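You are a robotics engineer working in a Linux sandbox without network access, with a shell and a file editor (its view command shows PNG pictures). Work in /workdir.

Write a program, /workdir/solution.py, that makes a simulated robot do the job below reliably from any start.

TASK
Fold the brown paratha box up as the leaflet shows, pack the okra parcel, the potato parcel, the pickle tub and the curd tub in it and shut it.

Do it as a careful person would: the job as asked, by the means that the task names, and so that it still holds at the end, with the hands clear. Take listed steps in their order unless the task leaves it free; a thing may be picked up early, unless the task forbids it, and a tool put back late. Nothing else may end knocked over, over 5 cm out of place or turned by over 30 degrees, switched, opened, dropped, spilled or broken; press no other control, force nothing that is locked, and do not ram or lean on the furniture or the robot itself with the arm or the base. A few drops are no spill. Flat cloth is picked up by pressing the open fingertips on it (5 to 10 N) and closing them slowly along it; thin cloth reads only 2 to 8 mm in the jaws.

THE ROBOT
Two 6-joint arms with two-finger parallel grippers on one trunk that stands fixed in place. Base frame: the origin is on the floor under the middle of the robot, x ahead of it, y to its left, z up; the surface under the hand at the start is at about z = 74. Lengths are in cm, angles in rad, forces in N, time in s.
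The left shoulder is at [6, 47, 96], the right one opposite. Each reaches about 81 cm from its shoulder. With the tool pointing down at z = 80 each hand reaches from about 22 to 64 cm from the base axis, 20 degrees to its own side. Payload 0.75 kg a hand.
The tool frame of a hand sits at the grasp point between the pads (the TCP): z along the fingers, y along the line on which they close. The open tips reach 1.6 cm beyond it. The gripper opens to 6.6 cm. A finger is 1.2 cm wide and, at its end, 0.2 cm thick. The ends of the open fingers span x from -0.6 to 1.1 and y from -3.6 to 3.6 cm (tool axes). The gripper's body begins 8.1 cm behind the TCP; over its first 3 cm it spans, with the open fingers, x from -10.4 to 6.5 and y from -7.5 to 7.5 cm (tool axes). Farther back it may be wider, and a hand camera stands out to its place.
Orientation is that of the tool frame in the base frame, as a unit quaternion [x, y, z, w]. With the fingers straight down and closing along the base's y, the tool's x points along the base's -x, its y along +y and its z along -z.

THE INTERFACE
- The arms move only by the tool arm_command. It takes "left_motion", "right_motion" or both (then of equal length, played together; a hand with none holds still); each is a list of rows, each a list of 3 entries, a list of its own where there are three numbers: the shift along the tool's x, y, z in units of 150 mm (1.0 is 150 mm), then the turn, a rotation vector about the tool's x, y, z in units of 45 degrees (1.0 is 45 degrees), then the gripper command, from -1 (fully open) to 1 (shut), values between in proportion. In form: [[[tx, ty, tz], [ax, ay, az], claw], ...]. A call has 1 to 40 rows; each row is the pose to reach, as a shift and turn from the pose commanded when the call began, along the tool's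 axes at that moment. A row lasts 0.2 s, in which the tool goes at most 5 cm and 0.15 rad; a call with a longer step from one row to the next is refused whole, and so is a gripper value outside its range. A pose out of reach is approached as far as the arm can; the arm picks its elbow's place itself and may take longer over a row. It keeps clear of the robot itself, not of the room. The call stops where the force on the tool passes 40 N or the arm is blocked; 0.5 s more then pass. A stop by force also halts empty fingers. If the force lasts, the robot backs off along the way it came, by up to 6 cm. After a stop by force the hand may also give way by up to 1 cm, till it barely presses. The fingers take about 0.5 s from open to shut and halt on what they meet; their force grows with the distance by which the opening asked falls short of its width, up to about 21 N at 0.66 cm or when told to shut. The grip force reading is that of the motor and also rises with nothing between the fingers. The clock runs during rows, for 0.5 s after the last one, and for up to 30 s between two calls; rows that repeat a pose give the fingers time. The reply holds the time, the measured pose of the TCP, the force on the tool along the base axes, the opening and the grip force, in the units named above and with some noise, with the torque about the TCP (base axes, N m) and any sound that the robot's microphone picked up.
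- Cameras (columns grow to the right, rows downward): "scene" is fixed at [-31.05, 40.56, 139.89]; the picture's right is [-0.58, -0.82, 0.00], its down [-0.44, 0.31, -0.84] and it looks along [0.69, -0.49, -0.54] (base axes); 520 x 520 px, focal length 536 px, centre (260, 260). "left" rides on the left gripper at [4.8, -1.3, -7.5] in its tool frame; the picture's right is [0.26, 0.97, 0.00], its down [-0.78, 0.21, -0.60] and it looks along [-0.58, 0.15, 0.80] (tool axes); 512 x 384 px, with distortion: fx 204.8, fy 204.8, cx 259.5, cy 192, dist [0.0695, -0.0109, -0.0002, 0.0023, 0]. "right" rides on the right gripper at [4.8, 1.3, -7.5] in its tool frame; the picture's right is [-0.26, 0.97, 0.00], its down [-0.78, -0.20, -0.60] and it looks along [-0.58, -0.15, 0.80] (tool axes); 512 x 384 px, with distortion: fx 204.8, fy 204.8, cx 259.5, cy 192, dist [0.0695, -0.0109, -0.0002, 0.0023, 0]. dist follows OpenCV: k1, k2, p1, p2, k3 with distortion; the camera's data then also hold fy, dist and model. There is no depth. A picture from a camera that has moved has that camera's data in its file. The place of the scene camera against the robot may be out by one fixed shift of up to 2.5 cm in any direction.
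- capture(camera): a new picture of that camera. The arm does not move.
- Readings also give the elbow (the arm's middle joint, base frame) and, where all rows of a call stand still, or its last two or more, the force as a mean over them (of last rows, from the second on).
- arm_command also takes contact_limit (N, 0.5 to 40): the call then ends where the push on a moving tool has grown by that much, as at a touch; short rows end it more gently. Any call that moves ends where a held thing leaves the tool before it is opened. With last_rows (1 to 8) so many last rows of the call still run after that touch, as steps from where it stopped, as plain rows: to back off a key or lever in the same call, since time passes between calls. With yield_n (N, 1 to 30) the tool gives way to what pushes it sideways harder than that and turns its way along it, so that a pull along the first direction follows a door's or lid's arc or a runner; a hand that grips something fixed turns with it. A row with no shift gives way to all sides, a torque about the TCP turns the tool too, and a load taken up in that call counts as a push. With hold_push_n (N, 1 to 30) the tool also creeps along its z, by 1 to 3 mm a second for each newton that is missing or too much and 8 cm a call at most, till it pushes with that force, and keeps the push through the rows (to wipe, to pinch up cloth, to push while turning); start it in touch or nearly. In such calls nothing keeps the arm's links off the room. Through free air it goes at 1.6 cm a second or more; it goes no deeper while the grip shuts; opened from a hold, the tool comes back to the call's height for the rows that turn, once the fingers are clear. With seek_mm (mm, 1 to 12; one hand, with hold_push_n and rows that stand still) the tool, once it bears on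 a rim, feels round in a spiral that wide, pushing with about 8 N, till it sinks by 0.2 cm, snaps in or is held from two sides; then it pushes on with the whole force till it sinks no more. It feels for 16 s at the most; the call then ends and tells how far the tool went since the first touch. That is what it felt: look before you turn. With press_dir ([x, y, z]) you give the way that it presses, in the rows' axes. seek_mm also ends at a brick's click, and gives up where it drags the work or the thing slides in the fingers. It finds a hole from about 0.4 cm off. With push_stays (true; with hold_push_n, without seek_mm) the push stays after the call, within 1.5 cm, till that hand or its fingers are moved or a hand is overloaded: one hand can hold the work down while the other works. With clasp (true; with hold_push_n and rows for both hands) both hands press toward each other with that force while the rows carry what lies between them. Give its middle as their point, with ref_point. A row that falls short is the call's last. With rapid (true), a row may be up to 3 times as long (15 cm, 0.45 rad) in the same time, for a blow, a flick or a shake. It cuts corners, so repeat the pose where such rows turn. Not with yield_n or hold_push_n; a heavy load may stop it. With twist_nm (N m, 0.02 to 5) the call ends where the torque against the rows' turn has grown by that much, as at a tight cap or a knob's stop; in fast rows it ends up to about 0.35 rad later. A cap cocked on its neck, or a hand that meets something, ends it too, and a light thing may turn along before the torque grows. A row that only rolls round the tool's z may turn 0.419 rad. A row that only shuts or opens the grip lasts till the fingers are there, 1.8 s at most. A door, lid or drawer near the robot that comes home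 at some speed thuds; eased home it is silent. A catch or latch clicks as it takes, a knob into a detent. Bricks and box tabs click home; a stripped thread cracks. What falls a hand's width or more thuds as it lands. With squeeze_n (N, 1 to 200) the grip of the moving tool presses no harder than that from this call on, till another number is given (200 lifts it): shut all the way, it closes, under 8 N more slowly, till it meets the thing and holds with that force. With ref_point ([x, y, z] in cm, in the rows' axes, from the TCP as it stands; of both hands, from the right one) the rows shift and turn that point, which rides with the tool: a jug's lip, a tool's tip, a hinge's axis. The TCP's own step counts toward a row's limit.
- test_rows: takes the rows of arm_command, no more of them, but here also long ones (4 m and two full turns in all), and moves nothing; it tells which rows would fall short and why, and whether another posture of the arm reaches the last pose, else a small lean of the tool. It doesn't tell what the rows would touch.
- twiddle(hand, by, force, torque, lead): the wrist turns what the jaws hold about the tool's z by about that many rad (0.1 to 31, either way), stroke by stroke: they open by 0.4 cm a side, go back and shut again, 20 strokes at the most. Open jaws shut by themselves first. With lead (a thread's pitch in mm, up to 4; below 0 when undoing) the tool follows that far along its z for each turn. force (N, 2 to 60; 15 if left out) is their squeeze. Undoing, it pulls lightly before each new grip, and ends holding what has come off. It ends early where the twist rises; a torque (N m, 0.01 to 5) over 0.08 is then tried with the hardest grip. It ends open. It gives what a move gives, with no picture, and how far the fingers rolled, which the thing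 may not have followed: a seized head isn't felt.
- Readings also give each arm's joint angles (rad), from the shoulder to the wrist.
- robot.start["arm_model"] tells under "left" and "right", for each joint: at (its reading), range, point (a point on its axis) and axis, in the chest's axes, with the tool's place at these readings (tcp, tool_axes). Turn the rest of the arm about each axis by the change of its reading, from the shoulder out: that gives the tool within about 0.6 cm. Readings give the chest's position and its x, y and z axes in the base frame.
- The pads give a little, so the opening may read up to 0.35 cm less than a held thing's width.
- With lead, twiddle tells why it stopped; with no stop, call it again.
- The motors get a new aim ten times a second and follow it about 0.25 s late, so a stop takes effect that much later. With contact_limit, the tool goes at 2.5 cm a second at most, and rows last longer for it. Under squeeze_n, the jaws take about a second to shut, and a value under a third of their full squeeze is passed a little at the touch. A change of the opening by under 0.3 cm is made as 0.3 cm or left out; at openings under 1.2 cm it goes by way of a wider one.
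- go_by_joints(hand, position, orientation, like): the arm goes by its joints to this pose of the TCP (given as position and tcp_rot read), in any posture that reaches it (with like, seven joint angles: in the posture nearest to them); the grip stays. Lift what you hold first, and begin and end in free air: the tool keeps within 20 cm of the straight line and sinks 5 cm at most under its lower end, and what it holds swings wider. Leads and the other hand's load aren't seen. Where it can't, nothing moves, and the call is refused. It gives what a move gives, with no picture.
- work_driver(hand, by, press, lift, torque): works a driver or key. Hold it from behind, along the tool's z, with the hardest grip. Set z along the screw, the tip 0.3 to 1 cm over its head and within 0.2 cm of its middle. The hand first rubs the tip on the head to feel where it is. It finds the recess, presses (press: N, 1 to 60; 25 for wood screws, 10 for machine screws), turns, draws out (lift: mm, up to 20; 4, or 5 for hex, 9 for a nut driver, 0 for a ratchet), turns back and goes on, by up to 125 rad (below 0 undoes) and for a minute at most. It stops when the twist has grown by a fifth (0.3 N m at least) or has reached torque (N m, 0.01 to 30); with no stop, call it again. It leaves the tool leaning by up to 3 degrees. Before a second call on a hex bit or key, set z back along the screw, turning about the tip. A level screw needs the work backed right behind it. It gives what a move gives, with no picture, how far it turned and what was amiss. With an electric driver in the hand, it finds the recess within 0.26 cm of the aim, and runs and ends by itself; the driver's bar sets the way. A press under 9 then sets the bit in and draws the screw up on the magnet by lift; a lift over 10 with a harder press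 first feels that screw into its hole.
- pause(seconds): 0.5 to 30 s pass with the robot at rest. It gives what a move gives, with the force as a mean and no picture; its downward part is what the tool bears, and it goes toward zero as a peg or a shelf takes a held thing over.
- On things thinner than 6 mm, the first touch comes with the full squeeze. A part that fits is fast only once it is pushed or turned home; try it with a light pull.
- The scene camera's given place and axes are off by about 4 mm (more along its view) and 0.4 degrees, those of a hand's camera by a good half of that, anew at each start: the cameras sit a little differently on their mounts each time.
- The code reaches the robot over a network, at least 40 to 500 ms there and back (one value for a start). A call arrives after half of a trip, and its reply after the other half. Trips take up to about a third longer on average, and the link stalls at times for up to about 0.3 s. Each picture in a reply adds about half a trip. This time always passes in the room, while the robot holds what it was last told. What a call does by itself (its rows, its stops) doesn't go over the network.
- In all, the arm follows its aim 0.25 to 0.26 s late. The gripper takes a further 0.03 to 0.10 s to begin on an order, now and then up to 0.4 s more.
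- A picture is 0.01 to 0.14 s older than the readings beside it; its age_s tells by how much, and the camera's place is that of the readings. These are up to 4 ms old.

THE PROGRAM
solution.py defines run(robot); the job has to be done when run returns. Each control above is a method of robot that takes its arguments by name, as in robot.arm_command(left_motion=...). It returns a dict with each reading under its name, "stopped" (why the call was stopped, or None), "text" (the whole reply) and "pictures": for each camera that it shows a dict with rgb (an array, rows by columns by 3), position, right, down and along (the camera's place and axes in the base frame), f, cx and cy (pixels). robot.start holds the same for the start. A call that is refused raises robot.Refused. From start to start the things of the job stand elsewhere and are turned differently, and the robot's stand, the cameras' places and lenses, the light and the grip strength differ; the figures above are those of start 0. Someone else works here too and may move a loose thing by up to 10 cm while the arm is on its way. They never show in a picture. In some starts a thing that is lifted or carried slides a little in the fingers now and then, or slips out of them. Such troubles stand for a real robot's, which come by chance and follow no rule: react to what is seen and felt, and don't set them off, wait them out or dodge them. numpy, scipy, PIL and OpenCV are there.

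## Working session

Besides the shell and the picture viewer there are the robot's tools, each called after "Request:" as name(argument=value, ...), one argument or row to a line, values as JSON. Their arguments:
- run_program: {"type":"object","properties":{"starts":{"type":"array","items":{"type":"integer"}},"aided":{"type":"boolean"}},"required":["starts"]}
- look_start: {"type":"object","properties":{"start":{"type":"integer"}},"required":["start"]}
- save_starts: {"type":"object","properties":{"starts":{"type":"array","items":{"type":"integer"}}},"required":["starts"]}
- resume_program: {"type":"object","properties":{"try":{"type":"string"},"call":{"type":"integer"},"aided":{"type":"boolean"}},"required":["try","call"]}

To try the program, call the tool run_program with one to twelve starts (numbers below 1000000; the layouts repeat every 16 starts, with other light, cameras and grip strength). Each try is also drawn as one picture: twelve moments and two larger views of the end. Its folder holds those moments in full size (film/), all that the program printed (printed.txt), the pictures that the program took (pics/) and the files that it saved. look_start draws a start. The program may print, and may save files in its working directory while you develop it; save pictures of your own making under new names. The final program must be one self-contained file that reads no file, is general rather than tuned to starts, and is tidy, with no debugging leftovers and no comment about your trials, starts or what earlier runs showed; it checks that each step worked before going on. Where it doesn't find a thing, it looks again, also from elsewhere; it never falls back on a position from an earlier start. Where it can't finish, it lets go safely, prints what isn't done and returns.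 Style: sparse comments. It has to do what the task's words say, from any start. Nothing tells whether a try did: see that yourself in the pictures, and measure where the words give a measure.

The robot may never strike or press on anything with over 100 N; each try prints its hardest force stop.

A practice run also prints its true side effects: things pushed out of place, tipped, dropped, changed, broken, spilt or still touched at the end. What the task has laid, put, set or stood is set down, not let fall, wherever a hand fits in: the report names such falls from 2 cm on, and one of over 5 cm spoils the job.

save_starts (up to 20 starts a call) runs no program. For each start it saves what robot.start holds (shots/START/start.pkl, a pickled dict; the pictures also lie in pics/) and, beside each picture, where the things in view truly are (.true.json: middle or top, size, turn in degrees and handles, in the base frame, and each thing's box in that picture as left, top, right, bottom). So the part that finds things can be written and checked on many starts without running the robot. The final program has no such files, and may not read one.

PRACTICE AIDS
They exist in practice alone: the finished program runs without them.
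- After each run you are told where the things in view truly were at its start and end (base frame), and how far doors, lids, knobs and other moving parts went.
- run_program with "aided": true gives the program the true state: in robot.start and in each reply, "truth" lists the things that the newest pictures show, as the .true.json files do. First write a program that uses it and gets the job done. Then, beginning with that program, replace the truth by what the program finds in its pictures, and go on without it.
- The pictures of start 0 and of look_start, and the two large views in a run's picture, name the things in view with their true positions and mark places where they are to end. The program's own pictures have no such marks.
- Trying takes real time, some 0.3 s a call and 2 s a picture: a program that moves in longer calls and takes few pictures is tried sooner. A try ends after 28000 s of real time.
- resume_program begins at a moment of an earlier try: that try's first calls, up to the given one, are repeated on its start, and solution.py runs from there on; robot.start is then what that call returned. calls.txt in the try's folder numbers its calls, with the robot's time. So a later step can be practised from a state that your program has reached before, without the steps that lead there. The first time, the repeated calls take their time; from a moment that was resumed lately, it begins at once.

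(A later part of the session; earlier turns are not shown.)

```bash
cd /workdir/dev; cat rig.py crease.py fold.py dbg.py; cat e14.py e16.py e17.py
```

```text
class Trouble(Exception):
    """A step of the job did not work."""


class Rig:
    """Moves the hands along paths given as true poses in the base frame."""

    FRICTION = np.array([0.004, 0.010, 0.009, 0.006, 0.009, 0.007])
    LEVER = np.array([45.0, 45.0, 35.0, 15.0, 25.0, 8.0])

    def __init__(self, robot):
        self.robot = robot
        self.reading = robot.start
        self.arms = {h: Arm(h, robot.start) for h in HANDS}
        self.aim = {h: self.read_pose(h) for h in HANDS}
        self.opening = {h: self.gap(h) for h in HANDS}
        self.lead = {h: np.zeros(6) for h in HANDS}
        self.load = {h: np.zeros(6) for h in HANDS}
        self.sag = {h: np.zeros(6) for h in HANDS}

    def joints(self, hand):
        return np.array(self.reading[hand + "_joint angles"])[Arm.USED]

    def read_pose(self, hand):
        return np.array(self.reading[hand + "_position"]), self.arms[hand].forward(self.joints(hand))[1]

    def pose(self, hand):
        return self.arms[hand].corrected(self.joints(hand), *self.read_pose(hand))

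    def gap(self, hand):
        return self.reading[hand + "_finger_gap"]

    def force(self, hand):
        return np.array(self.reading[hand + "_ft_force"])

    def aim_joints(self, hand):
        commanded = self.arms[hand].inverse(*self.aim[hand], self.joints(hand))[0]
        return commanded - self.lead[hand] - self.load[hand] - self.sag[hand]

    def goal(self, hand):
        return self.arms[hand].true_pose(self.aim_joints(hand))

    def look(self, camera):
        picture = dict(self.robot.capture(camera=camera)["pictures"][camera])
        picture["camera"] = camera
        if camera in HANDS:
            picture["joints"], picture["gap"] = self.joints(camera), self.gap(camera)
        return picture

    def rows(self, hand, ways, step, turn, push=None, at=(0.4, 0, 1.55)):
        """Joint angles, openings and loads, row by row, through (position, orientation[, opening]) waypoints."""
        arm, q, gap = self.arms[hand], self.aim_joints(hand), self.opening[hand]
        p, R = self.goal(hand)
        load = self.load[hand]
        out = []
        for way in ways:
            p1, R1 = np.asarray(way[0], float), way[1]
            gap1 = way[2] if len(way) > 2 else gap
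            w = rotvec(R.T @ R1)
            n = max(1, math.ceil(max(np.linalg.norm(p1 - p) / step, np.linalg.norm(w) / turn) - 1e-6))
            for k in range(1, n + 1):
                q = arm.joints_for(p + (p1 - p) * k / n, R @ rot(w * k / n), q)[0]
                wanted = np.zeros(6) if push is None else arm.give(q, push, np.asarray(at, float))
                load = load + (wanted - load) / (n - k + 1 if way is ways[0] else 1)
                out.append((q, gap + (gap1 - gap) * k / n, load))
            p, R, gap = p1, R1, gap1
        return out

    def play(self, rows, shift=None, **options):
        n = max(len(r) for r in rows.values())
        for first in range(0, n, 40):
            motions, ends = {}, {}
            for hand, mine in rows.items():
                p0, R0 = self.aim[hand]
                last = self.aim_joints(hand)
                if shift:
                    self.sag[hand], self.lead[hand] = self.sag[hand] + shift[0], shift[1]
                motions[hand + "_motion"] = []
                for k in range(first, min(n, first + 40)):
                    q, gap, self.load[hand] = mine[min(k, len(mine) - 1)]
                    self.lead[hand] = np.clip(self.lead[hand] + 2 * (q - last), -self.FRICTION, self.FRICTION)
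                    last = q
                    p, R = ends[hand] = self.arms[hand].forward(q + self.load[hand] + self.lead[hand] + self.sag[hand])
                    claw = 1.0 if gap <= 0 else float(np.clip((3.3 - gap) / 3.39, -1, 1))
                    motions[hand + "_motion"].append([(R0.T @ (p - p0) / 15).tolist(),
                                                      (rotvec(R0.T @ R) * 4 / math.pi).tolist(), claw])
                    self.opening[hand] = gap
            self.reading = self.robot.arm_command(**motions, **options)
            self.aim.update(ends)
            self.note(rows)
            short = [h for h in rows if self.reading["stopped"] or h + " hand out of reach" in self.reading["text"]]
            for hand in short:
                self.aim[hand] = self.read_pose(hand)
                self.lead[hand], self.load[hand], self.sag[hand] = np.zeros((3, 6))
            if short:
                return False
        return True

    def note(self, rows):
        pass

    def move(self, hand, *ways, step=3.5, turn=0.09, push=None, at=(0.4, 0, 1.55), **options):
        return self.play({hand: self.rows(hand, ways, step, turn, push, at)}, **options)

    def grip(self, hand, gap, **options):
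        return self.play({hand: [(self.aim_joints(hand), gap, self.load[hand])] * 3}, **options)

    def go(self, hand, *ways, within=0.15, **options):
        """A move through free air that works off what friction and sag leave between the hand and its target."""
        if not self.move(hand, *ways, **options):
            return False
        target = self.aim_joints(hand)
        for _ in range(3):
            lack = target - self.joints(hand)
            p, R = self.pose(hand)
            if np.linalg.norm(p - ways[-1][0]) + 8 * np.linalg.norm(rotvec(R.T @ ways[-1][1])) < 2 * within:
                break
            lack = np.clip(lack, -0.03, 0.03) * (np.abs(lack) > 0.4 * within / self.LEVER)
            turned = lack * self.lead[hand] < 0
            lead = np.where(turned, 0.5 * np.sign(lack) * self.FRICTION, self.lead[hand])
            self.play({hand: [(target, self.opening[hand], self.load[hand])]}, shift=(lack, lead))
        return True


class Crease:
    """Hand poses at a crease through `point`; `out` points along the flat flap. One fingertip is inside, one outside."""

    def __init__(self, rig, hand, point, out, side):
        self.rig, self.hand, self.point, self.out, self.side = rig, hand, point, out, side

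    def turn(self, lean):
        return rot(np.cross(self.out, UP) * math.radians(lean)) @ axes(-UP, -self.side * self.out)

    def offset(self, finger, gap):
        return vec(0.4, -finger * self.side * gap / 2, 1.55)

    def pose(self, finger, along, height, lean, gap, ask=None):
        """The inner (-1) or outer (1) fingertip, or their middle (0), at this place."""
        R = self.turn(lean)
        return self.point + along * self.out + height * UP - R @ self.offset(finger, gap), R, gap if ask is None else ask

    def tip(self, finger):
        p, R = self.rig.pose(self.hand)
        d = p + R @ self.offset(finger, self.rig.gap(self.hand)) - self.point
        return d @ self.out, d[2]

    def lean(self):
        return math.degrees(math.asin(self.rig.pose(self.hand)[1][:, 2] @ self.out))


def flap_edge(width, angle):
    """The outer lower edge of a raised flap: how far out from its crease and how high."""
    a = math.radians(angle)
    return vec(width * math.cos(a) + 0.1 * math.sin(a), width * math.sin(a) - 0.1 * math.cos(a) + 0.1)


class Folder:
    """Folds flaps with one hand: one fingertip holds the card down, the other finger moves the flap."""

    LEAN = 48

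    def __init__(self, rig, hand):
        self.rig, self.hand = rig, hand
        self.trim = np.zeros(3)

    def bear(self, k, ways, want, gain=0.5, **options):
        """Follows waypoints while the inner fingertip presses; the push is trimmed towards the wanted force."""
        rig = self.rig
        done = rig.move(self.hand, *ways, step=1.0, turn=0.06, push=want + self.trim,
                        at=k.offset(-1, rig.gap(self.hand)), **options)
        if done:
            self.trim = self.trim + gain * np.clip(want + rig.force(self.hand), -8, 8)
        k.note()
        return done

    def stroke(self, k, width, rest, peak, softer=1.0):
        rig, hand = self.rig, self.hand
        out, depth = flap_edge(width, rest)
        gap = min(FULL_GAP, out + 3.2)
        lean = -2.2 if depth < 0.9 else 0
        if depth < 1.5:
            rig.go(hand, k.pose(1, out + 0.3, depth + 2.5, lean, gap), k.pose(1, out + 0.3, 0.45, lean, gap), within=0.08, squeeze_n=200)
            inside = gap - out - 0.3
        else:
            rig.go(hand, k.pose(1, out + 0.9, depth + 2.5, lean, gap), k.pose(1, out + 0.9, 0.8, lean, gap), squeeze_n=200)
            rig.go(hand, k.pose(1, out - 0.2, 0.7, lean, gap), step=0.45)
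            k.point = k.point + (k.tip(1)[0] - out - 0.05) * k.out
            inside = rig.gap(hand) - out
        k.note()
        self.trim = np.zeros(3)
        for force in (4, 12):
            self.bear(k, [k.pose(-1, -inside, 0.17, lean, rig.gap(hand), gap)] * 2, -force * UP, gain=0)
        if lean < 0:
            floor = k.tip(1)[1]
            while lean < 1.5 and k.tip(1)[1] < floor + 0.012:
                floor, lean = min(floor, k.tip(1)[1]), lean + 0.25
                self.bear(k, [k.pose(-1, -inside, 0.17, lean, rig.gap(hand), gap)], -16 * UP, gain=0)
        if depth < 1.5:
            self.bear(k, [k.pose(-1, -inside, 0.17, lean, inside + out, inside + out - 0.6)] * 3, -18 * UP, gain=0, squeeze_n=9)
            k.point = k.point + (k.tip(1)[0] - out + 0.05) * k.out
        inside, depth = -k.tip(-1)[0], depth - k.tip(1)[1]
        if inside < 2.0:
            peak = min(peak, (23 * inside / softer - 8.8) / 0.35)
        gentle = rest < 30
        if rest < 3:
            peak = 25
        ways = []
        for angle in np.arange(rest + 3, peak + 1, 3.0):
            reach = flap_edge(width, angle) + (inside, -0.17)
            span, slope = np.linalg.norm(reach), math.degrees(math.atan2(reach[1], reach[0]))
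            lean = max(slope - math.degrees(math.asin(min(1, depth / span))), angle - 80, 0)
            if lean > self.LEAN and angle - self.LEAN < 42:
                break
            lean = min(lean, self.LEAN)
            gap = span * math.cos(math.radians(slope - lean))
            if angle > 90 + lean:
                gap = (inside * math.sin(math.radians(angle)) + 0.17) / math.sin(math.radians(angle - lean))
            ways.append(k.pose(-1, -inside, 0.17, lean, gap, gap - (0.8 if gentle else 0.35)))
            reached = angle
        log("stroke", rest, "inside %.1f" % inside, "to", reached)
        for i in range(0, len(ways), 4):
            if not self.bear(k, ways[i:i + 4], -26 * UP - 4 * k.out, squeeze_n=10 if rest < 3 else 12 if gentle else 200):
                break
        along, lean = k.tip(-1)[0], k.lean()
        back = max(0, min(lean, 0.61 * (reached - 16) - 80))
        rig.move(hand, k.pose(-1, along, 0.3, lean, rig.gap(hand)), k.pose(-1, along, 0.5, lean, FULL_GAP), step=0.35, squeeze_n=200)
        return rig.move(hand, k.pose(-1, along, 1.0, back, FULL_GAP), k.pose(-1, along + 0.3, 8, 0, FULL_GAP))

    def ear(self, corner, outward, forward, side, peak=135):
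        """Turns the ear at this corner in: one fingertip stands inside the corner, the other sweeps round it."""
        rig, hand = self.rig, self.hand

        def pose(anchor, finger, height, lean=4):
            span = np.subtract(finger, anchor)
            k = Crease(rig, hand, corner + anchor[0] * outward + anchor[1] * forward, unit(span[0] * outward + span[1] * forward), side)
            return k, k.pose(-1, 0, height, lean, min(FULL_GAP, np.linalg.norm(span)))

        anchor = vec(-2.3, -2.6)
        rig.go(hand, pose((-1.9, -2.9), (2.7, 1.8), 7)[1], pose((-1.9, -2.9), (2.7, 1.8), 1.0)[1], squeeze_n=200)
        k, way = pose(anchor, (1.6, 2.7), 0.17)
        self.trim = np.zeros(3)
        self.bear(k, [pose(anchor, (1.6, 2.7), 0.6)[1], way], -4 * UP, gain=0)
        self.bear(k, [way] * 2, -14 * UP, gain=0)
        steps = []
        for angle in np.arange(0, peak + 1, 15):
            a = math.radians(angle)
            radius = 3.0 + 0.6 * angle / peak
            clear = 0.75 * max(0, 1 - angle / 110)
            steps.append(pose(anchor, radius * vec(-math.sin(a), math.cos(a)) + (0.1 + clear) * vec(math.cos(a), math.sin(a)), 0.17))
        for i in range(0, len(steps), 2):
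            self.bear(steps[i][0], [s[1] for s in steps[i:i + 2]], -18 * UP)
        k, way = pose(anchor, (-1.2, 3.5), 0.17)
        self.bear(k, [way], -6 * UP, gain=0)
        return rig.move(hand, pose(anchor, (-1.2, 3.5), 1)[1], pose(anchor, (-1.2, 3.5), 8)[1])

    def drag(self, k, rest, shift, turn, about):
        """Takes a raised wall by its faces and slides the card: turned about a point, then shifted."""
        rig, hand = self.rig, self.hand
        middle = 0.5 * flap_edge(5.2, rest)[0]
        rig.go(hand, k.pose(0, middle, 7, 0, 5), k.pose(0, middle, 1.5, 0, 5), squeeze_n=200)
        rig.move(hand, k.pose(0, 0, 1.5, 0, 0.3, 0), step=0.4)
        rig.grip(hand, 0)
        p, R = k.pose(0, 0, 1.5, 0, 0.3)[:2]
        ways = [(about + rot_z(turn * s) @ (p - about) + shift * s, rot_z(turn * s) @ R) for s in np.linspace(0, 1, 5)[1:]]
        rig.go(hand, *ways, step=2.0, turn=0.06)
        p, R = ways[-1]
        rig.grip(hand, 5)
        return rig.move(hand, (p + 6.5 * UP, R))

import pickle, os
np.set_printoptions(precision=2, suppress=True, linewidth=200)
_log = open("log.txt", "w", buffering=1)
def log(*a):
    print(*a, file=_log)
_STD = ("stops so far", "time", "left_", "right_", "left j", "right j", "chest")
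class DRig(Rig):
    calls = 0
    def __init__(self, robot):
        self.truth = {}
        self.trace = []
        outer = self
        class Spy:
            start = robot.start
            Refused = robot.Refused
            def __getattr__(s, name):
                def call(**kw):
                    r = getattr(robot, name)(**kw)
                    outer.calls += 1
                    for t in r.get("truth") or []:
                        outer.truth[t["name"].replace("brown paratha box ", "")] = dict(t, call=outer.calls)
                    return r
                return call
        for t in robot.start.get("truth") or []:
            self.truth[t["name"].replace("brown paratha box ", "")] = dict(t, call=0)
        super().__init__(Spy())
    def note(self, rows):
        extra = [l for l in self.reading["text"].split("\n") if not l.startswith(_STD)]
        for h in rows:
            p, R = self.pose(h); g, G = self.goal(h)
            log(self.calls, "t%.1f" % self.reading["time"], h[0], len(rows[h]), "at", p, "err", p - g, np.degrees(rotvec(R @ G.T)).round(1), "F", self.force(h), "gap", self.gap(h), self.reading[h + "_finger_force"], *extra, self.brief())
            self.trace.append(dict(call=self.calls, hand=h, cmd=self.aim_joints(h) + self.lead[h] + self.load[h] + self.sag[h], sags=dict(self.sag), loads=dict(self.load), lead=self.lead[h].copy(), q=self.joints(h), force=self.force(h), torque=np.array(self.reading[h + "_torque"]), aim=dict(self.aim), leads=dict(self.lead), opening=dict(self.opening)))
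        pickle.dump(self.trace, open("trace.pkl", "wb"))
    def look(self, camera, tag=None):
        pic = super().look(camera)
        pickle.dump(dict(pic=pic, truth=self.truth, error={h: a.error for h, a in self.arms.items()}, reading={k: v for k, v in self.reading.items() if k != "pictures"}), open("p%03d%s.pkl" % (self.calls, "_" + tag if tag else ""), "wb"))
        return pic
    def state(self, camera="scene", tag=None):
        self.look(camera, tag)
        b = self.truth["brown paratha box"]
        log(self.calls, "STATE", tag or "", b["centre"], b["yaw"], b["tilt"], {k: t["now"] for k, t in self.truth.items() if "now" in t and abs(t["now"]) > 0.4 and t["call"] == self.calls})
    def brief(self):
        b = self.truth.get("brown paratha box")
        if not b: return ""
        short = lambda k: "".join(w[0] for w in k.split())
        return "| %s %s %s " % (b["centre"], b["yaw"], b["tilt"]) + " ".join("%s=%.0f" % (short(k), t["now"]) for k, t in sorted(self.truth.items()) if "now" in t and abs(t["now"]) > 0.9 and t["call"] == self.calls)
    def box(self):
        b = self.truth["brown paratha box"]
        return vec(*b["centre"][:2], TABLE), rot_z(math.radians(b["yaw"] + 180))
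ERR1 = np.array([-0.03369, 0.01484, -0.00323, 0.11615, 0.01104, -0.08275, 0.0067, -0.0124, -0.00135, 0.23045, -0.63069, -0.01793, -0.00051, 0.0024, 0.00157, -0.02795, -0.09702, 0.36958])
def resumed(robot, run, start=1):
    """A DRig that carries on where that run's trace stood at this time."""
    s0 = pickle.load(open("/workdir/shots/%d/start.pkl" % (start % 16), "rb"))
    log("resume keys", [k for k in robot.start if k not in s0], [k for k in s0 if k not in robot.start])
    class Shim:
        start = dict(s0, **robot.start)
        Refused = robot.Refused
        def __getattr__(s, n): return getattr(robot, n)
    r = DRig(Shim())
    trace = pickle.load(open("/workdir/runs/%s/trace.pkl" % run, "rb"))
    e = min(trace, key=lambda e: np.abs(e["q"] - r.joints(e["hand"])).sum() - 1e-5 * e["call"])
    r.aim, r.lead, r.load, r.opening, r.calls = e["aim"], e["leads"], e["loads"], e["opening"], e["call"]
    r.sag = e["sags"]
    r.trace = [t for t in trace if t["call"] <= e["call"]]
    log("resumed at", e["call"])
    return r
def _crease_note(k):
    r = k.rig; c, B = r.box()
    off = (k.point - (c + B @ k.local)) @ k.out
    log("T", r.calls, vec(*k.tip(-1)) + (off, 0), vec(*k.tip(1)) + (off, 0), "lean %.1f" % k.lean(), "gap", r.gap(k.hand), r.reading[k.hand + "_finger_force"], "flap", r.truth.get(k.name, {}).get("now"), r.force(k.hand), "off %.2f" % off, r.truth["brown paratha box"]["yaw"])
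Crease.note = _crease_note
def crease(r, name, local, out, side, h="right", look=True):
    if look: r.state(look if isinstance(look, str) else "scene")
    c, B = r.box()
    k = Crease(r, h, c + B @ vec(*local), B @ vec(*out), side); k.name, k.local = name, vec(*local)
    return k
Crease.name = None; Crease.local = None
def _crease_note(k):
    r = k.rig; c, B = r.box()
    off = (k.point - (c + B @ k.local)) @ k.out if k.local is not None else 0
    log("T", r.calls, vec(*k.tip(-1)) + (off, 0), vec(*k.tip(1)) + (off, 0), "L%.0f" % k.lean(), "g", r.gap(k.hand), r.reading[k.hand + "_finger_force"], "flap", r.truth.get(k.name or r.watch, {}).get("now"), r.force(k.hand), "M%.0f" % (100 * np.cross(k.out, UP) @ r.reading[k.hand + "_torque"]), "off %.1f" % off, r.truth["brown paratha box"]["yaw"], r.truth["brown paratha box"]["tilt"] or "")
Crease.note = _crease_note
DRig.watch = None
def now(r, name):
    return r.truth.get(name, {}).get("now", 0)
def place(r, F, x, y, yaw, name="left side", local=(9.6, 2, 0), out=(1, 0, 0), side=1):
    k = crease(r, name, local, out, side); c, B = r.box()
    turn = wrap(math.radians(yaw) - math.atan2(B[1, 0], B[0, 0]))
    if np.linalg.norm(vec(x, y) - c[:2]) + 15 * abs(turn) > 1:
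        F.drag(k, now(r, name), vec(x - c[0], y - c[1], 0), turn, c)
def fold(r, F, name, local, out, side, width, peak, enough, softer=1.0, rest=None, look="scene"):
    for i in range(6):
        k = crease(r, name, local, out, side, look=look)
        a = rest() if rest else now(r, name)
        if a > enough or (i > 1 and a < 2): break
        F.stroke(k, width, a, peak, softer)
def ear(r, F, sx, sy, side, **o):
    r.watch = "%s %s ear" % ("left" if sx > 0 else "right", "front" if sy > 0 else "back")
    c, B = r.box()
    F.ear(c + B @ vec(9.6 * sx, 9.7 * sy, 0), B[:, 0] * sx, B[:, 1] * sy, side, **o)
    r.state("right")
def run(robot):
    r = DRig(robot); h = "right"
    r.arms[h].error = ERR1
    r.move("left", ((25, 30, 105), DOWN))
    F = Folder(r, h)
    fold(r, F, "left side", (9.6, 2, 0), (1, 0, 0), 1, 5.19, 152, 75)
    place(r, F, 37.5, -27, 0)
    fold(r, F, "right side", (-9.6, 2, 0), (-1, 0, 0), -1, 5.19, 152, 75, look="right")
    r.state("scene")
def run(robot):
    r = resumed(robot, "029_start1"); h = "right"
    r.arms[h].error = ERR1
    F = Folder(r, h)
    r.state()
    place(r, F, 40.5, -27, 0)
    fold(r, F, "right side", (-9.6, 2, 0), (-1, 0, 0), -1, 5.19, 152, 75, look="right")
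    r.state("scene")
def run(robot):
    r = resumed(robot, "034_start1"); h = "right"
    r.arms[h].error = ERR1
    F = Folder(r, h)
    r.state()
    ear(r, F, -1, 1, -1)
    ear(r, F, -1, -1, 1)
    place(r, F, 37, -27, 0)
    r.state()
    ear(r, F, 1, 1, -1)
    ear(r, F, 1, -1, 1)
    r.move(h, ((35, -50, 95), DOWN))
    r.state("scene")
```

View /workdir/v/leaf13.png

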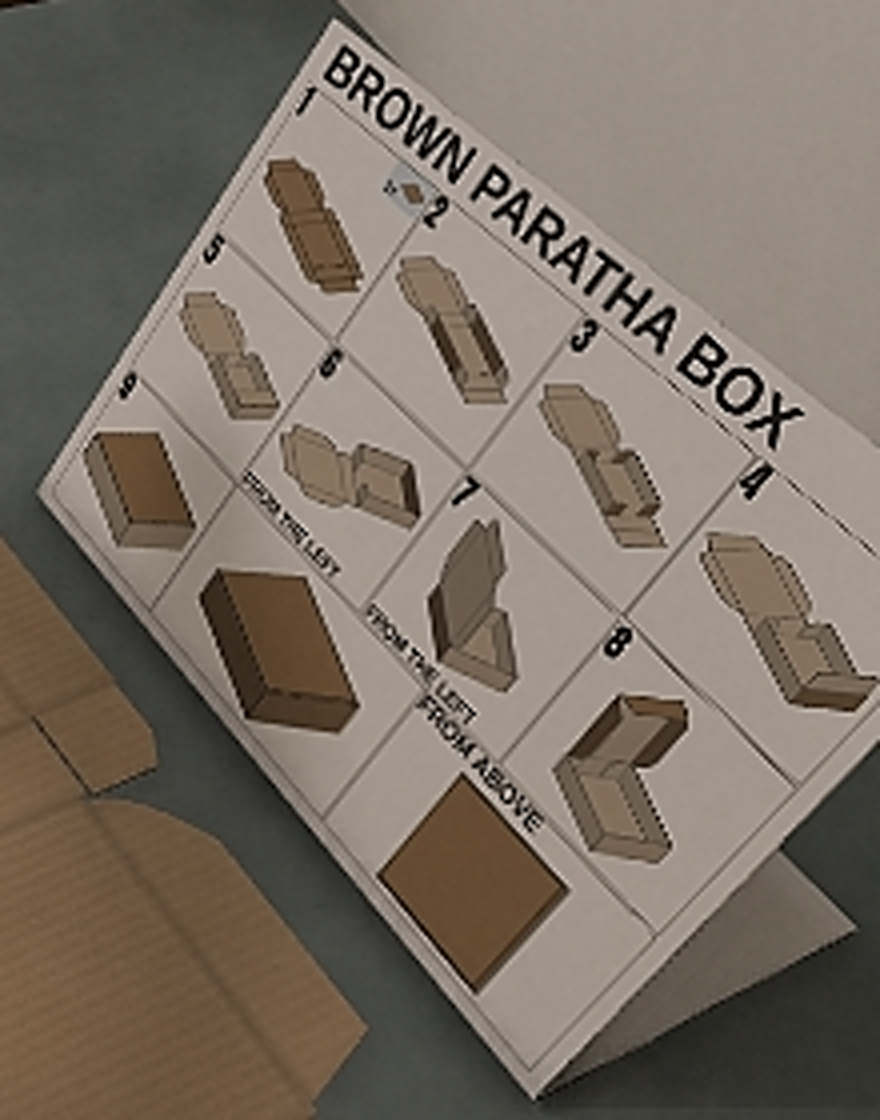

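```bash
cd /workdir; ls runs/035_start1 runs/035_start1/film; grep -E '^T|STATE' runs/035_start1/log.txt | cut -c1-200 | head -70; cat dev/geo.py | head -120
```

```text
runs/035_start1:
calls.txt
film
film.png
log.txt
p144.pkl
p157.pkl
p169.pkl
p170.pkl
p180.pkl
p192.pkl
p203.pkl
p205.pkl
pics
printed.txt
solution.py
trace.pkl

runs/035_start1/film:
00_88s.png
01_100s.png
02_119s.png
03_133s.png
04_151s.png
05_180s.png
06_198s.png
07_235s.png
08_250s.png
09_265s.png
10_316s.png
11_320s.png
144 STATE  [41.7, -27.0, 74.1] 180.0 0 {'right side': 82.2, 'right front ear': -4.7, 'left side': 80.8, 'left front ear': -15.0, 'right lid wing': 1.2, 'right back ear': -4.7}
T 148 [0.08 0.37] [6.53 0.86] L4 g 6.46 0.0 flap 0.8 [-2.2 -2.3  2.3] M-2 off 0.0 179.0 
T 149 [0.06 0.15] [6.5  0.64] L4 g 6.46 0.0 flap 0.7 [-0.7  0.2 13.5] M-42 off 0.0 178.0 
T 150 [0.03 0.17] [6.08 0.6 ] L4 g 6.11 0.1 flap 14.5 [-1.9 -0.6 14.4] M-44 off 0.0 178.0 
T 151 [0.36 0.18] [5.48 0.57] L4 g 5.18 0.1 flap 41.8 [ 1.4  3.  18.2] M-47 off 0.0 177.0 
T 152 [0.27 0.17] [3.96 0.47] L5 g 3.74 0.0 flap 80.9 [ 1.5  3.1 11.7] M-2 off 0.0 177.0 
T 153 [0.21 0.19] [2.26 0.35] L4 g 2.08 0.1 flap 111.4 [ 2.9  3.4 10.8] M-2 off 0.0 177.0 
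T 154 [0.03 0.19] [0.41 0.22] L4 g 0.42 26.1 flap 142.7 [ 0.8 -0.5 14.5] M39 off 0.0 169.0 
T 155 [0.18 0.15] [6.35 0.56] L4 g 6.18 1.3 flap 75.2 [-8.9 -8.  16.2] M-51 off 0.0 170.0 
157 STATE  [40.6, -28.3, 74.1] 170.0 0 {'right side': 69.3, 'right front ear': 75.2, 'wall top': 0.6, 'left side': 80.7, 'left front ear': -14.9, 'right back ear': -4.7}
T 160 [-0.14  0.21] [6.22 0.63] L4 g 6.37 0.1 flap -2.2 [-6.2 -1.9 13.2] M-17 off 0.0 172.0 
T 161 [-0.15  0.19] [6.18 0.61] L4 g 6.34 0.0 flap -2.5 [-5.9 -2.2 23.1] M-61 off 0.0 172.0 
T 162 [-0.19  0.19] [5.79 0.6 ] L4 g 6.05 0.0 flap 12.8 [-3.4 -0.2 22.8] M-48 off 0.0 172.0 
T 163 [-0.14  0.16] [5.18 0.52] L4 g 5.38 0.0 flap 51.8 [-2.3 -2.6 22.9] M-49 off 0.0 172.0 
T 164 [0.09 0.19] [3.92 0.46] L4 g 3.87 0.1 flap 85.6 [-1.7 -3.6 20.8] M-44 off 0.0 172.0 
T 165 [0.36 0.18] [2.44 0.35] L4 g 2.11 0.1 flap 125.9 [-0.8 -1.4 21.4] M-16 off 0.0 172.0 
T 166 [0.05 0.21] [0.82 0.27] L4 g 0.86 23.0 flap 144.6 [ 3.5  0.3 13.6] M50 off 0.0 -174.0 
T 167 [0.39 0.22] [6.58 0.73] L5 g 6.21 0.4 flap 79.4 [-0.6  2.   5.2] M-26 off 0.0 -175.0 
169 STATE  [39.8, -27.0, 74.1] -175.0 0 {'right side': 65.6, 'right front ear': 74.3, 'left side': 80.5, 'left back ear': -14.5, 'right lid wing': 1.4, 'right back ear': 79.4, 'left lid wing': 0.5}
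170 STATE  [39.8, -27.0, 74.1] -175.0 0 {'right side': 65.6, 'right front ear': 74.3, 'left side': 80.5, 'left back ear': -14.5, 'right lid wing': 1.4, 'right back ear': 79.4, 'left lid wing': 0.5}
180 STATE  [37.1, -26.6, 74.1] 179.0 0 {'right side': 65.8, 'right front ear': 74.3, 'left side': 82.2, 'left front ear': -11.0, 'left back ear': -14.5}
T 183 [-0.15  0.17] [6.33 0.63] L4 g 6.5 1.2 flap -1.7 [ 0.  -1.6 11. ] M-54 off 0.0 180.0 
T 184 [-0.15  0.15] [6.33 0.62] L4 g 6.5 0.3 flap -1.9 [-1.3 -2.4 22.7] M-69 off 0.0 180.0 
T 185 [-0.12  0.16] [6.  0.6] L4 g 6.18 0.1 flap 15.2 [ 0.6 -0.4 22.1] M-68 off 0.0 180.0 
T 186 [-0.09  0.15] [4.97 0.57] L5 g 5.12 0.0 flap 53.3 [ 1.3  1.3 15.4] M-46 off 0.0 180.0 
T 187 [0.01 0.17] [3.74 0.48] L5 g 3.78 0.0 flap 82.4 [ 0.9  2.  15.1] M-22 off 0.0 180.0 
T 188 [0.05 0.15] [2.13 0.32] L5 g 2.11 0.0 flap 108.5 [ 4.2  3.8 15.1] M-11 off 0.0 180.0 
T 189 [-0.06  0.14] [0.56 0.2 ] L5 g 0.67 18.2 flap 129.6 [-4.2 -2.5 22. ] M83 off 0.0 -172.0 
T 190 [0.08 0.19] [6.2  0.69] L5 g 6.14 0.4 flap 68.9 [ 0.5 -3.5  7.5] M-30 off 0.0 -172.0 
192 STATE  [38.6, -27.5, 74.1] -172.0 0 {'right side': 66.0, 'right front ear': 74.2, 'left side': 73.1, 'left front ear': 68.9, 'left back ear': -10.9}
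T 194 [-0.08  0.17] [6.34 0.57] L4 g 6.43 0.3 flap -6.6 [-2.2  0.5 10.9] M-34 off 0.0 -174.0 
T 195 [-0.08  0.15] [6.31 0.55] L4 g 6.4 0.1 flap -6.7 [-1.8 -0.3 21.6] M-64 off 0.0 -174.0 
T 196 [-0.08  0.16] [5.93 0.54] L4 g 6.08 0.0 flap 13.8 [ 3.7  2.2 15.7] M-63 off 0.0 -174.0 
T 197 [-0.11  0.16] [5.08 0.5 ] L4 g 5.25 0.1 flap 51.7 [ 4.9 -1.  16.4] M-39 off 0.0 -174.0 
T 198 [-0.08  0.16] [3.77 0.39] L3 g 3.9 0.0 flap 83.2 [ 0.8  0.3 17. ] M-44 off 0.0 -174.0 
T 199 [-0.04  0.11] [2.04 0.25] L4 g 2.11 0.0 flap 117.4 [-9.6 -3.4 25.6] M-29 off 0.0 -174.0 
T 200 [-0.47  0.17] [0.22 0.21] L3 g 0.74 20.2 flap 141.5 [ 1.4 -0.1 19.1] M39 off 0.0 178.0 
T 201 [0.04 0.18] [6.17 0.56] L4 g 6.14 0.5 flap 76.4 [4.8 3.1 3. ] M-21 off 0.0 179.0 
203 STATE  [39.0, -26.7, 74.1] 179.0 0 {'right side': 66.2, 'left side': 66.0, 'left front ear': 68.3, 'left back ear': 76.4, 'right back ear': 78.9}
205 STATE  [39.0, -26.7, 74.1] 179.0 0 {'right side': 66.2, 'left side': 66.0, 'left back ear': 76.4, 'right lid wing': 1.2, 'right back ear': 78.9, 'lid flap': 0.6}
import numpy as np, cv2, pickle, json, glob, math
from scipy.spatial.transform import Rotation as Rot
from scipy.optimize import least_squares
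np.set_printoptions(precision=2, suppress=True, linewidth=160)
def rv(v): return Rot.from_rotvec(v).as_matrix()
def logr(R): return Rot.from_matrix(R).as_rotvec()
def camRp(pic):
    R=np.array([pic['right'],pic['down'],pic['along']],float).T
    u,_,vt=np.linalg.svd(R)
    return u@vt, np.array(pic['position'],float)
def proj(pic,P,R=None,p=None):
    if R is None: R,p=camRp(pic)
    Q=(np.asarray(P,float)-p)@R
    x=Q[...,0]/Q[...,2]; y=Q[...,1]/Q[...,2]
    if 'dist' in pic:
        k1,k2,p1,p2,k3=pic['dist']; r2=x*x+y*y; r2=np.minimum(r2,4); g=1+k1*r2+k2*r2**2+k3*r2**3
        x,y=x*g+2*p1*x*y+p2*(r2+2*x*x), y*g+p1*(r2+2*y*y)+2*p2*x*y
    uv=np.stack([pic['f']*x+pic['cx'],pic.get('fy',pic['f'])*y+pic['cy']],-1)
    uv[Q[...,2]<0.1]=-1e4
    return uv
def truth(i):
    T={}
    for f in glob.glob(f'/workdir/shots/{i}/pics/*.true.json'):
        for t in json.load(open(f))['things']: T[t['name']]=t
    return T
def boxpose(T):
    b=T['brown paratha box']; return np.array(b['centre']), rv([0,0,math.radians(b['yaw']+180)])
def rect(pic,c,B,R=None,p=None,s=16,xr=(-18,18),yr=(-44,24)):
    # image: columns = -Y.. (front on the left), rows = X far on top
    Y,X=np.meshgrid(np.arange(yr[1],yr[0],-1/s),np.arange(xr[1],xr[0],-1/s))
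    P=c+np.stack([X,Y,0*X+0.1],-1)@B.T
    uv=proj(pic,P,R,p).astype(np.float32)
    return cv2.remap(pic['rgb'],uv[...,0],uv[...,1],cv2.INTER_CUBIC)[:,:,::-1].copy()
def grid(im,s=16,xr=(-18,18),yr=(-44,24)):
    for y in range(-40,24,5):
        u=int(round((yr[1]-y)*s)); im[::6,u]=(255,255,0); cv2.putText(im,str(y),(u+2,12),0,0.4,(255,255,0),1)
    for x in range(-15,16,5):
        v=int(round((xr[1]-x)*s)); im[v,::6]=(255,255,0); cv2.putText(im,str(x),(2,v-2),0,0.4,(255,255,0),1)
    return im
```

```bash
cd /workdir; grep -vE '^T|STATE' runs/035_start1/log.txt | sed -E 's/err.*gap/gap/' | cut -c1-170 | sed -n 3,16p;  grep -vE '^T|STATE' runs/035_start1/log.txt | sed -E 's/err.*gap/gap/' | cut -c1-170 | sed -n 36,62p; cat dev/fing.py | head -40
```

```text
145 t201.4 r 11 at [ 32.27 -17.88  76.25] gap 6.46 0.0 | [41.7, -27.0, 74.1] 180.0 0 lfe=-15 ls=81 rbe=-5 rfe=-5 rs=82
146 t202.3 r 1 at [ 31.89 -18.    76.25] gap 6.46 0.1 | [41.7, -27.0, 74.1] 180.0 0 lfe=-15 ls=81 rbe=-5 rfe=-5 rs=82
147 t203.2 r 1 at [ 32.13 -17.6   76.82] gap 6.46 0.1 | [41.7, -27.0, 74.1] 180.0 0 lfe=-15 ls=81 rbe=-5 rfe=-5 rs=82
148 t204.6 r 4 at [ 33.12 -16.89  76.17] gap 6.46 0.0 | [42.3, -27.0, 74.1] 179.0 0 lfe=-15 ls=81 rbe=-5 rs=84
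149 t205.8 r 2 at [ 33.12 -16.92  75.94] gap 6.46 0.0 | [42.3, -27.0, 74.1] 178.0 0 lfe=-15 ls=81 rbe=-5 rs=84
150 t207.6 r 6 at [ 33.9  -16.86  75.93] gap 6.11 0.1 | [42.3, -27.0, 74.1] 178.0 0 lfe=-15 ls=81 rbe=-5 rfe=14 rs=93
151 t210.0 r 6 at [ 34.7  -17.    75.92] gap 5.18 0.1 | [42.2, -27.2, 74.1] 177.0 0 lfe=-15 ls=81 rbe=-5 rfe=42 rs=91
152 t212.0 r 6 at [ 35.29 -18.02  75.87] gap 3.74 0.0 | [42.2, -27.2, 74.1] 177.0 0 lfe=-15 ls=81 rbe=-5 rfe=81 rs=83
153 t213.8 r 6 at [ 35.32 -19.13  75.82] gap 2.08 0.1 | [42.2, -27.2, 74.1] 177.0 0 lfe=-15 ls=81 rbe=-5 rfe=111 rs=76
154 t216.9 r 12 at [ 34.46 -20.03  75.75] gap 0.42 26.1 | [40.8, -28.1, 74.1] 169.0 0 lfe=-15 ls=81 rbe=-5 rfe=143 rs=72
155 t222.2 r 23 at [ 33.62 -16.84  75.89] gap 6.18 1.3 | [40.5, -28.3, 74.1] 170.0 0 lfe=-15 ls=81 rbe=-5 rfe=75 rs=69
156 t223.5 r 3 at [ 34.15 -16.77  84.2 ] gap 6.14 0.1 | [40.6, -28.3, 74.1] 170.0 0 lfe=-15 ls=81 rbe=-5 rfe=75 rs=69
158 t227.4 r 15 at [ 29.74 -35.71  77.07] gap 6.43 0.0 | [42.4, -28.9, 74.1] 171.0 0 ls=81 rbe=-4 rfe=75 rlw=1 rs=63
159 t228.3 r 1 at [ 29.61 -35.81  76.81] gap 6.43 0.4 | [42.3, -28.9, 74.1] 171.0 0 ls=81 rbe=-4 rfe=75 rlw=1 rs=65
182 t272.4 r 1 at [ 47.55 -17.88  76.79] gap 6.46 0.1 | [37.1, -26.6, 74.1] 179.0 0 lbe=-14 lfe=-11 ls=82 rfe=74 rs=66
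183 t273.9 r 4 at [ 46.75 -17.58  75.94] gap 6.5 1.2 | [37.1, -26.6, 74.1] 180.0 0 lbe=-14 lfe=-2 ls=84 rfe=74 rs=66
184 t275.0 r 2 at [ 46.75 -17.58  75.93] gap 6.5 0.3 | [37.1, -26.6, 74.1] 180.0 0 lbe=-14 lfe=-2 ls=84 rfe=74 rs=66
185 t277.0 r 6 at [ 46.09 -17.21  75.92] gap 6.18 0.1 | [37.1, -26.6, 74.1] 180.0 0 lbe=-14 lfe=15 ls=91 rfe=74 rs=66
186 t279.4 r 6 at [ 45.2  -17.36  75.9 ] gap 5.12 0.0 | [37.1, -26.6, 74.1] 180.0 0 lbe=-14 lfe=53 ls=88 rbe=79 rfe=74 rs=66
187 t281.4 r 6 at [ 44.55 -17.82  75.87] gap 3.78 0.0 | [37.1, -26.6, 74.1] 180.0 0 lbe=-14 lfe=82 ls=81 rbe=79 rfe=74 rs=66
188 t283.3 r 6 at [ 44.32 -18.62  75.78] gap 2.11 0.0 | [37.1, -26.6, 74.1] 180.0 0 lbe=-14 lfe=108 ls=76 rbe=79 rfe=74 rs=66
189 t286.4 r 12 at [ 44.76 -19.07  75.71] gap 0.67 18.2 | [38.6, -27.5, 74.1] -172.0 0 lbe=-12 lfe=130 ls=75 rbe=79 rfe=74 rs=66
190 t291.7 r 23 at [ 46.22 -16.89  75.99] gap 6.14 0.4 | [38.7, -27.5, 74.1] -172.0 0 lbe=-11 lfe=69 ls=73 rfe=74 rs=66
191 t293.0 r 3 at [ 45.29 -16.86  83.38] gap 6.11 0.1 | [38.6, -27.5, 74.1] -172.0 0 lbe=-11 lfe=69 ls=73 rfe=74 rs=66
193 t296.9 r 15 at [ 49.9  -34.93  76.8 ] gap 6.43 0.6 | [38.6, -27.5, 74.1] -172.0 0 lbe=-8 lfe=69 ls=74 rbe=79 rs=66
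194 t298.4 r 4 at [ 49.15 -35.47  75.92] gap 6.43 0.3 | [37.9, -27.7, 74.1] -174.0 0 lbe=-7 lfe=69 ls=78 rbe=79 rs=66
195 t299.5 r 2 at [ 49.15 -35.46  75.9 ] gap 6.4 0.1 | [37.9, -27.6, 74.1] -174.0 0 lbe=-7 lfe=69 ls=78 rbe=79 rs=66
196 t301.4 r 6 at [ 48.45 -35.9   75.9 ] gap 6.08 0.0 | [37.9, -27.6, 74.1] -174.0 0 lbe=14 lfe=69 ls=86 rbe=79 rs=66
197 t303.4 r 6 at [ 47.58 -35.83  75.87] gap 5.25 0.1 | [37.9, -27.7, 74.1] -174.0 0 lbe=52 lfe=69 ls=82 rbe=79 rs=66
198 t305.5 r 6 at [ 46.81 -35.34  75.82] gap 3.9 0.0 | [37.9, -27.7, 74.1] -174.0 0 lbe=83 lfe=69 ls=75 rbe=79 rs=66
199 t307.4 r 6 at [ 46.62 -34.46  75.72] gap 2.11 0.0 | [37.9, -27.8, 74.1] -174.0 0 lbe=117 lfe=69 ls=69 rbe=79 rs=66
200 t310.4 r 12 at [ 47.04 -33.59  75.73] gap 0.74 20.2 | [39.2, -26.5, 74.1] 178.0 0 lbe=142 lfe=69 ls=67 rbe=79 rs=66
201 t315.7 r 23 at [ 48.38 -36.17  75.92] gap 6.14 0.5 | [39.1, -26.7, 74.1] 179.0 0 lbe=76 lfe=68 ls=66 rbe=79 rs=66
202 t317.0 r 3 at [ 47.91 -36.15  83.48] gap 6.14 0.0 | [39.0, -26.7, 74.1] 179.0 0 lbe=76 lfe=68 ls=66 rbe=79 rs=66
204 t319.4 r 7 at [ 34.59 -49.75  94.69] gap 6.14 0.1 | [39.0, -26.7, 74.1] 179.0 0 lbe=76 ls=66 rbe=79 rlw=1 rs=66
exec(open('kin.py').read())
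import pickle
from geo import camRp, proj
np.set_printoptions(precision=2,suppress=True,linewidth=160)
s=pickle.load(open('../shots/1/start.pkl','rb')); a=Arm('right',s)
a.error=np.array([-0.03369, 0.01484, -0.00323, 0.11615, 0.01104, -0.08275, 0.0067, -0.0124, -0.00135, 0.23045, -0.63069, -0.01793, -0.00051, 0.0024, 0.00157, -0.02795, -0.09702, 0.36958])
ims=[]
for j in (0,1,2,3):
    d=pickle.load(open(f'../runs/004_start1/g{j}.pkl','rb')); pic=d['pic']; q=np.array(d['rep']['right_joint angles'])[a.USED]; gap=d['rep']['right_finger_gap']
    R0,p0=camRp(pic); pc,Rc=a.camera(q,p0,R0); pt,Rt=a.true_pose(q)
    Rm=Rt.T@Rc; pm=Rt.T@(pc-pt)
    if j==0: print(pm,Rm.T, pic['f'])
    im=cv2.resize((255*(pic['rgb'][:,:,::-1]/255.)**.55).astype(np.uint8),None,fx=3,fy=3,interpolation=cv2.INTER_CUBIC)
    for sg in (1,-1):
        for P in [(x,sg*(gap/2+t),1.6) for x in (-.6,.6) for t in (0,.2)]:
            u=proj(pic,np.array([P]),Rm,pm)[0]; cv2.circle(im,tuple(int(v*3+1.5) for v in u),1,(0,0,255),-1)
        for z in (0,-2,-4):
            u=proj(pic,np.array([(0,sg*gap/2,z)]),Rm,pm)[0]; cv2.circle(im,tuple(int(v*3+1.5) for v in u),2,(0,255,0),-1)
    ims.append(im[330:800,400:1150])
cv2.imwrite('../v/m.png',np.vstack([np.hstack(ims[:2]),np.hstack(ims[2:])]))
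F={'A':[(6.59,-1,168,163),(6.59,1,591,55),(4.99,-1,215,152),(4.99,1,534,70),(3.3,-1,265,139),(3.3,1,475,85),(1.6,-1,316,126),(1.6,1,420,100)],
'B':[(6.59,-1,195,213),(6.59,1,594,118),(4.99,-1,239,203),(4.99,1,539,130),(3.3,-1,287,191),(3.3,1,486,144),(1.6,-1,337,180)],
'hole':[(6.59,-1,142,265),(6.59,1,648,150),(4.99,-1,196,253),(4.99,1,585,168),(3.3,-1,250,241),(3.3,1,517,182)]}
for k,v in F.items():
    r=least_squares(lambda x:np.concatenate([proj(pic,np.array([[x[0],s*(g/2+x[1])+x[3],x[2]]]),Rm,pm)[0]-((X+398.5)/3,(Y+328.5)/3) for g,s,X,Y in v]),[0,0,1.6,0]); print(k,r.x,np.abs(r.fun).max())
```

View /workdir/runs/035_start1/film.png

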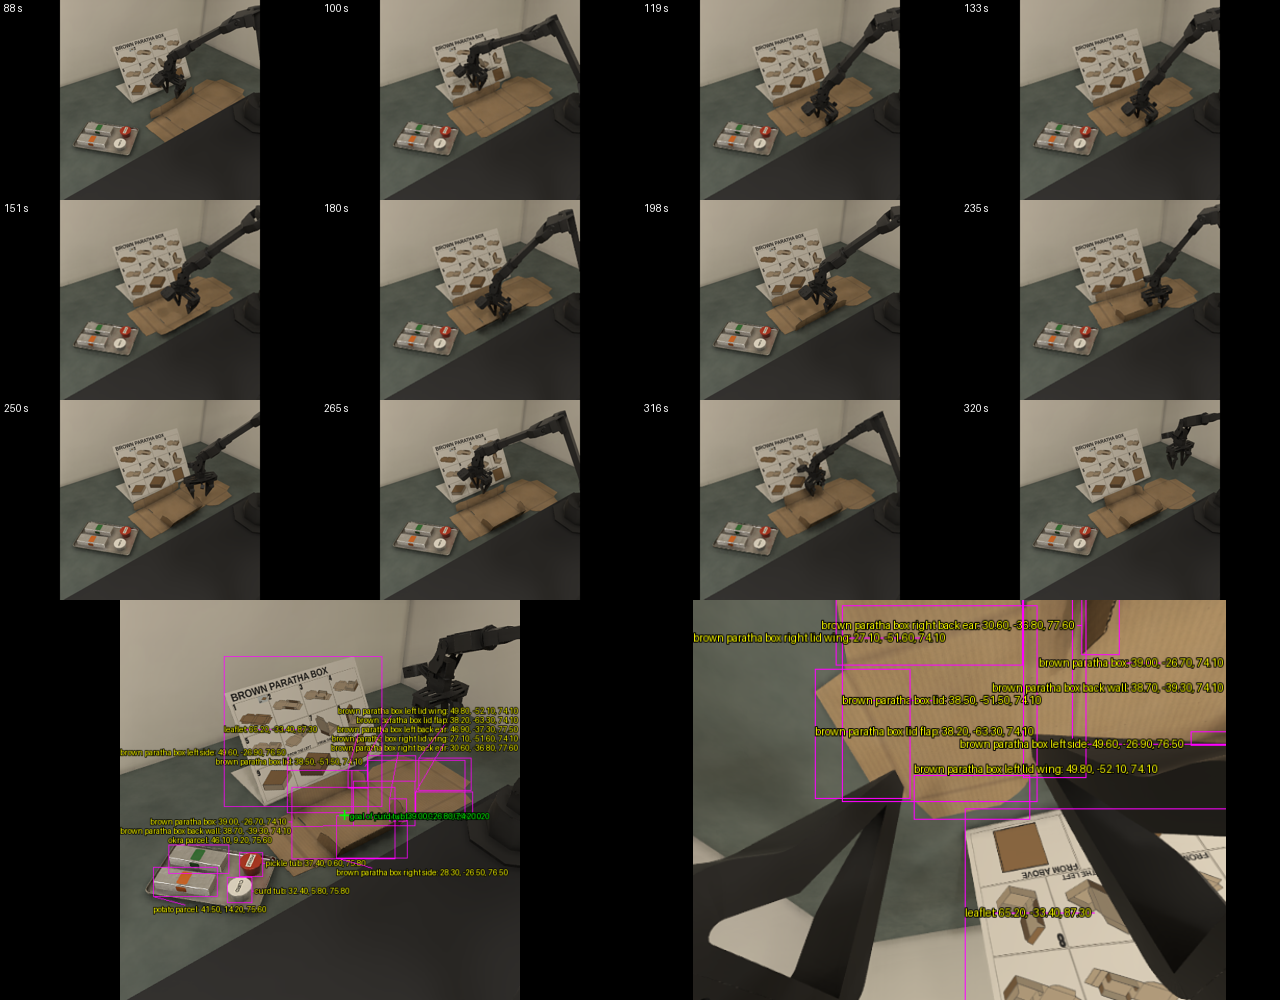

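```bash
cd /workdir; cat dev/mont.py; python3 -c "
import cv2,numpy as np
ims=[]
for f,(x,y) in (('08_250s',(350,150)),('11_320s',(400,100)),('07_235s',(340,220)),('09_265s',(270,170))):
    im=cv2.imread('runs/035_start1/film/%s.png'%f); s=im.shape[0]/520
    c=im[max(0,int((y-80)*s)):int((y+80)*s),int((x-80)*s):int((x+80)*s)]
    c=(255*(c/255.)**.55).astype(np.uint8)
    ims.append(cv2.resize(c,(480,480),interpolation=cv2.INTER_CUBIC))
cv2.imwrite('v/m.png',np.vstack([np.hstack(ims[:2]),np.hstack(ims[2:])]))
"
```

```text
#!/usr/bin/env python3
"""mont.py out cols scale files... (png or pkl); env ROT=1 rotates hand pictures"""
import sys, cv2, pickle, os, numpy as np
out, cols, sc = sys.argv[1], int(sys.argv[2]), float(sys.argv[3])
ims=[]
for f in sys.argv[4:]:
    im = pickle.load(open(f,'rb'))['pic']['rgb'][:,:,::-1].copy() if f.endswith('.pkl') else cv2.imread(f)
    if os.environ.get('ROT') and im.shape[0]==384: im=im[::-1,::-1].copy()
    if os.environ.get('CROP'):
        x0,y0,x1,y1=map(int,os.environ['CROP'].split(','))
        im=im[y0:y1,x0:x1].copy()
    im=cv2.resize(im,None,fx=sc,fy=sc,interpolation=cv2.INTER_CUBIC if sc>1 else cv2.INTER_AREA)
    cv2.putText(im,os.path.basename(f)[:-4],(3,13),cv2.FONT_HERSHEY_SIMPLEX,0.45,(0,255,255),1)
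    ims.append(im)
h=max(i.shape[0] for i in ims); w=max(i.shape[1] for i in ims)
rows=(len(ims)+cols-1)//cols
W=np.zeros((rows*h,cols*w,3),np.uint8)
for k,i in enumerate(ims): W[k//cols*h:k//cols*h+i.shape[0],k%cols*w:k%cols*w+i.shape[1]]=i
cv2.imwrite(out,W)
```

View /workdir/v/m.png

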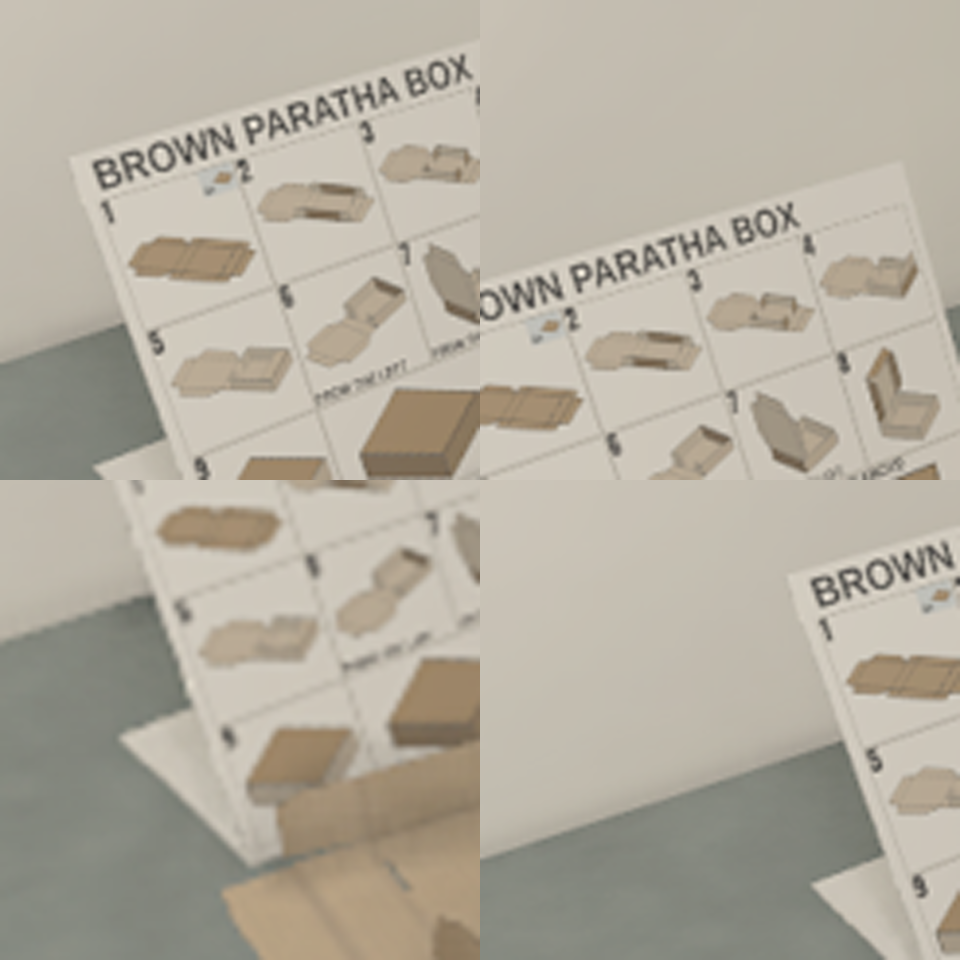

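```bash
cd /workdir; python3 -c "
import cv2,numpy as np
im=cv2.imread('runs/035_start1/film/08_250s.png'); print(im.shape)
ims=[]
for f,(x,y) in (('08_250s',(360,160)),('11_320s',(410,110)),('07_235s',(340,220)),('09_265s',(275,180))):
    im=cv2.imread('runs/035_start1/film/%s.png'%f); s=im.shape[0]/520; o=(im.shape[1]-im.shape[0])//2
    c=im[max(0,int((y-80)*s)):int((y+80)*s),o+int((x-80)*s):o+int((x+80)*s)]
    c=(255*(c/255.)**.55).astype(np.uint8)
    ims.append(cv2.resize(c,(480,480),interpolation=cv2.INTER_CUBIC))
cv2.imwrite('v/m.png',np.vstack([np.hstack(ims[:2]),np.hstack(ims[2:])]))
"
```

```text
(400, 640, 3)
```

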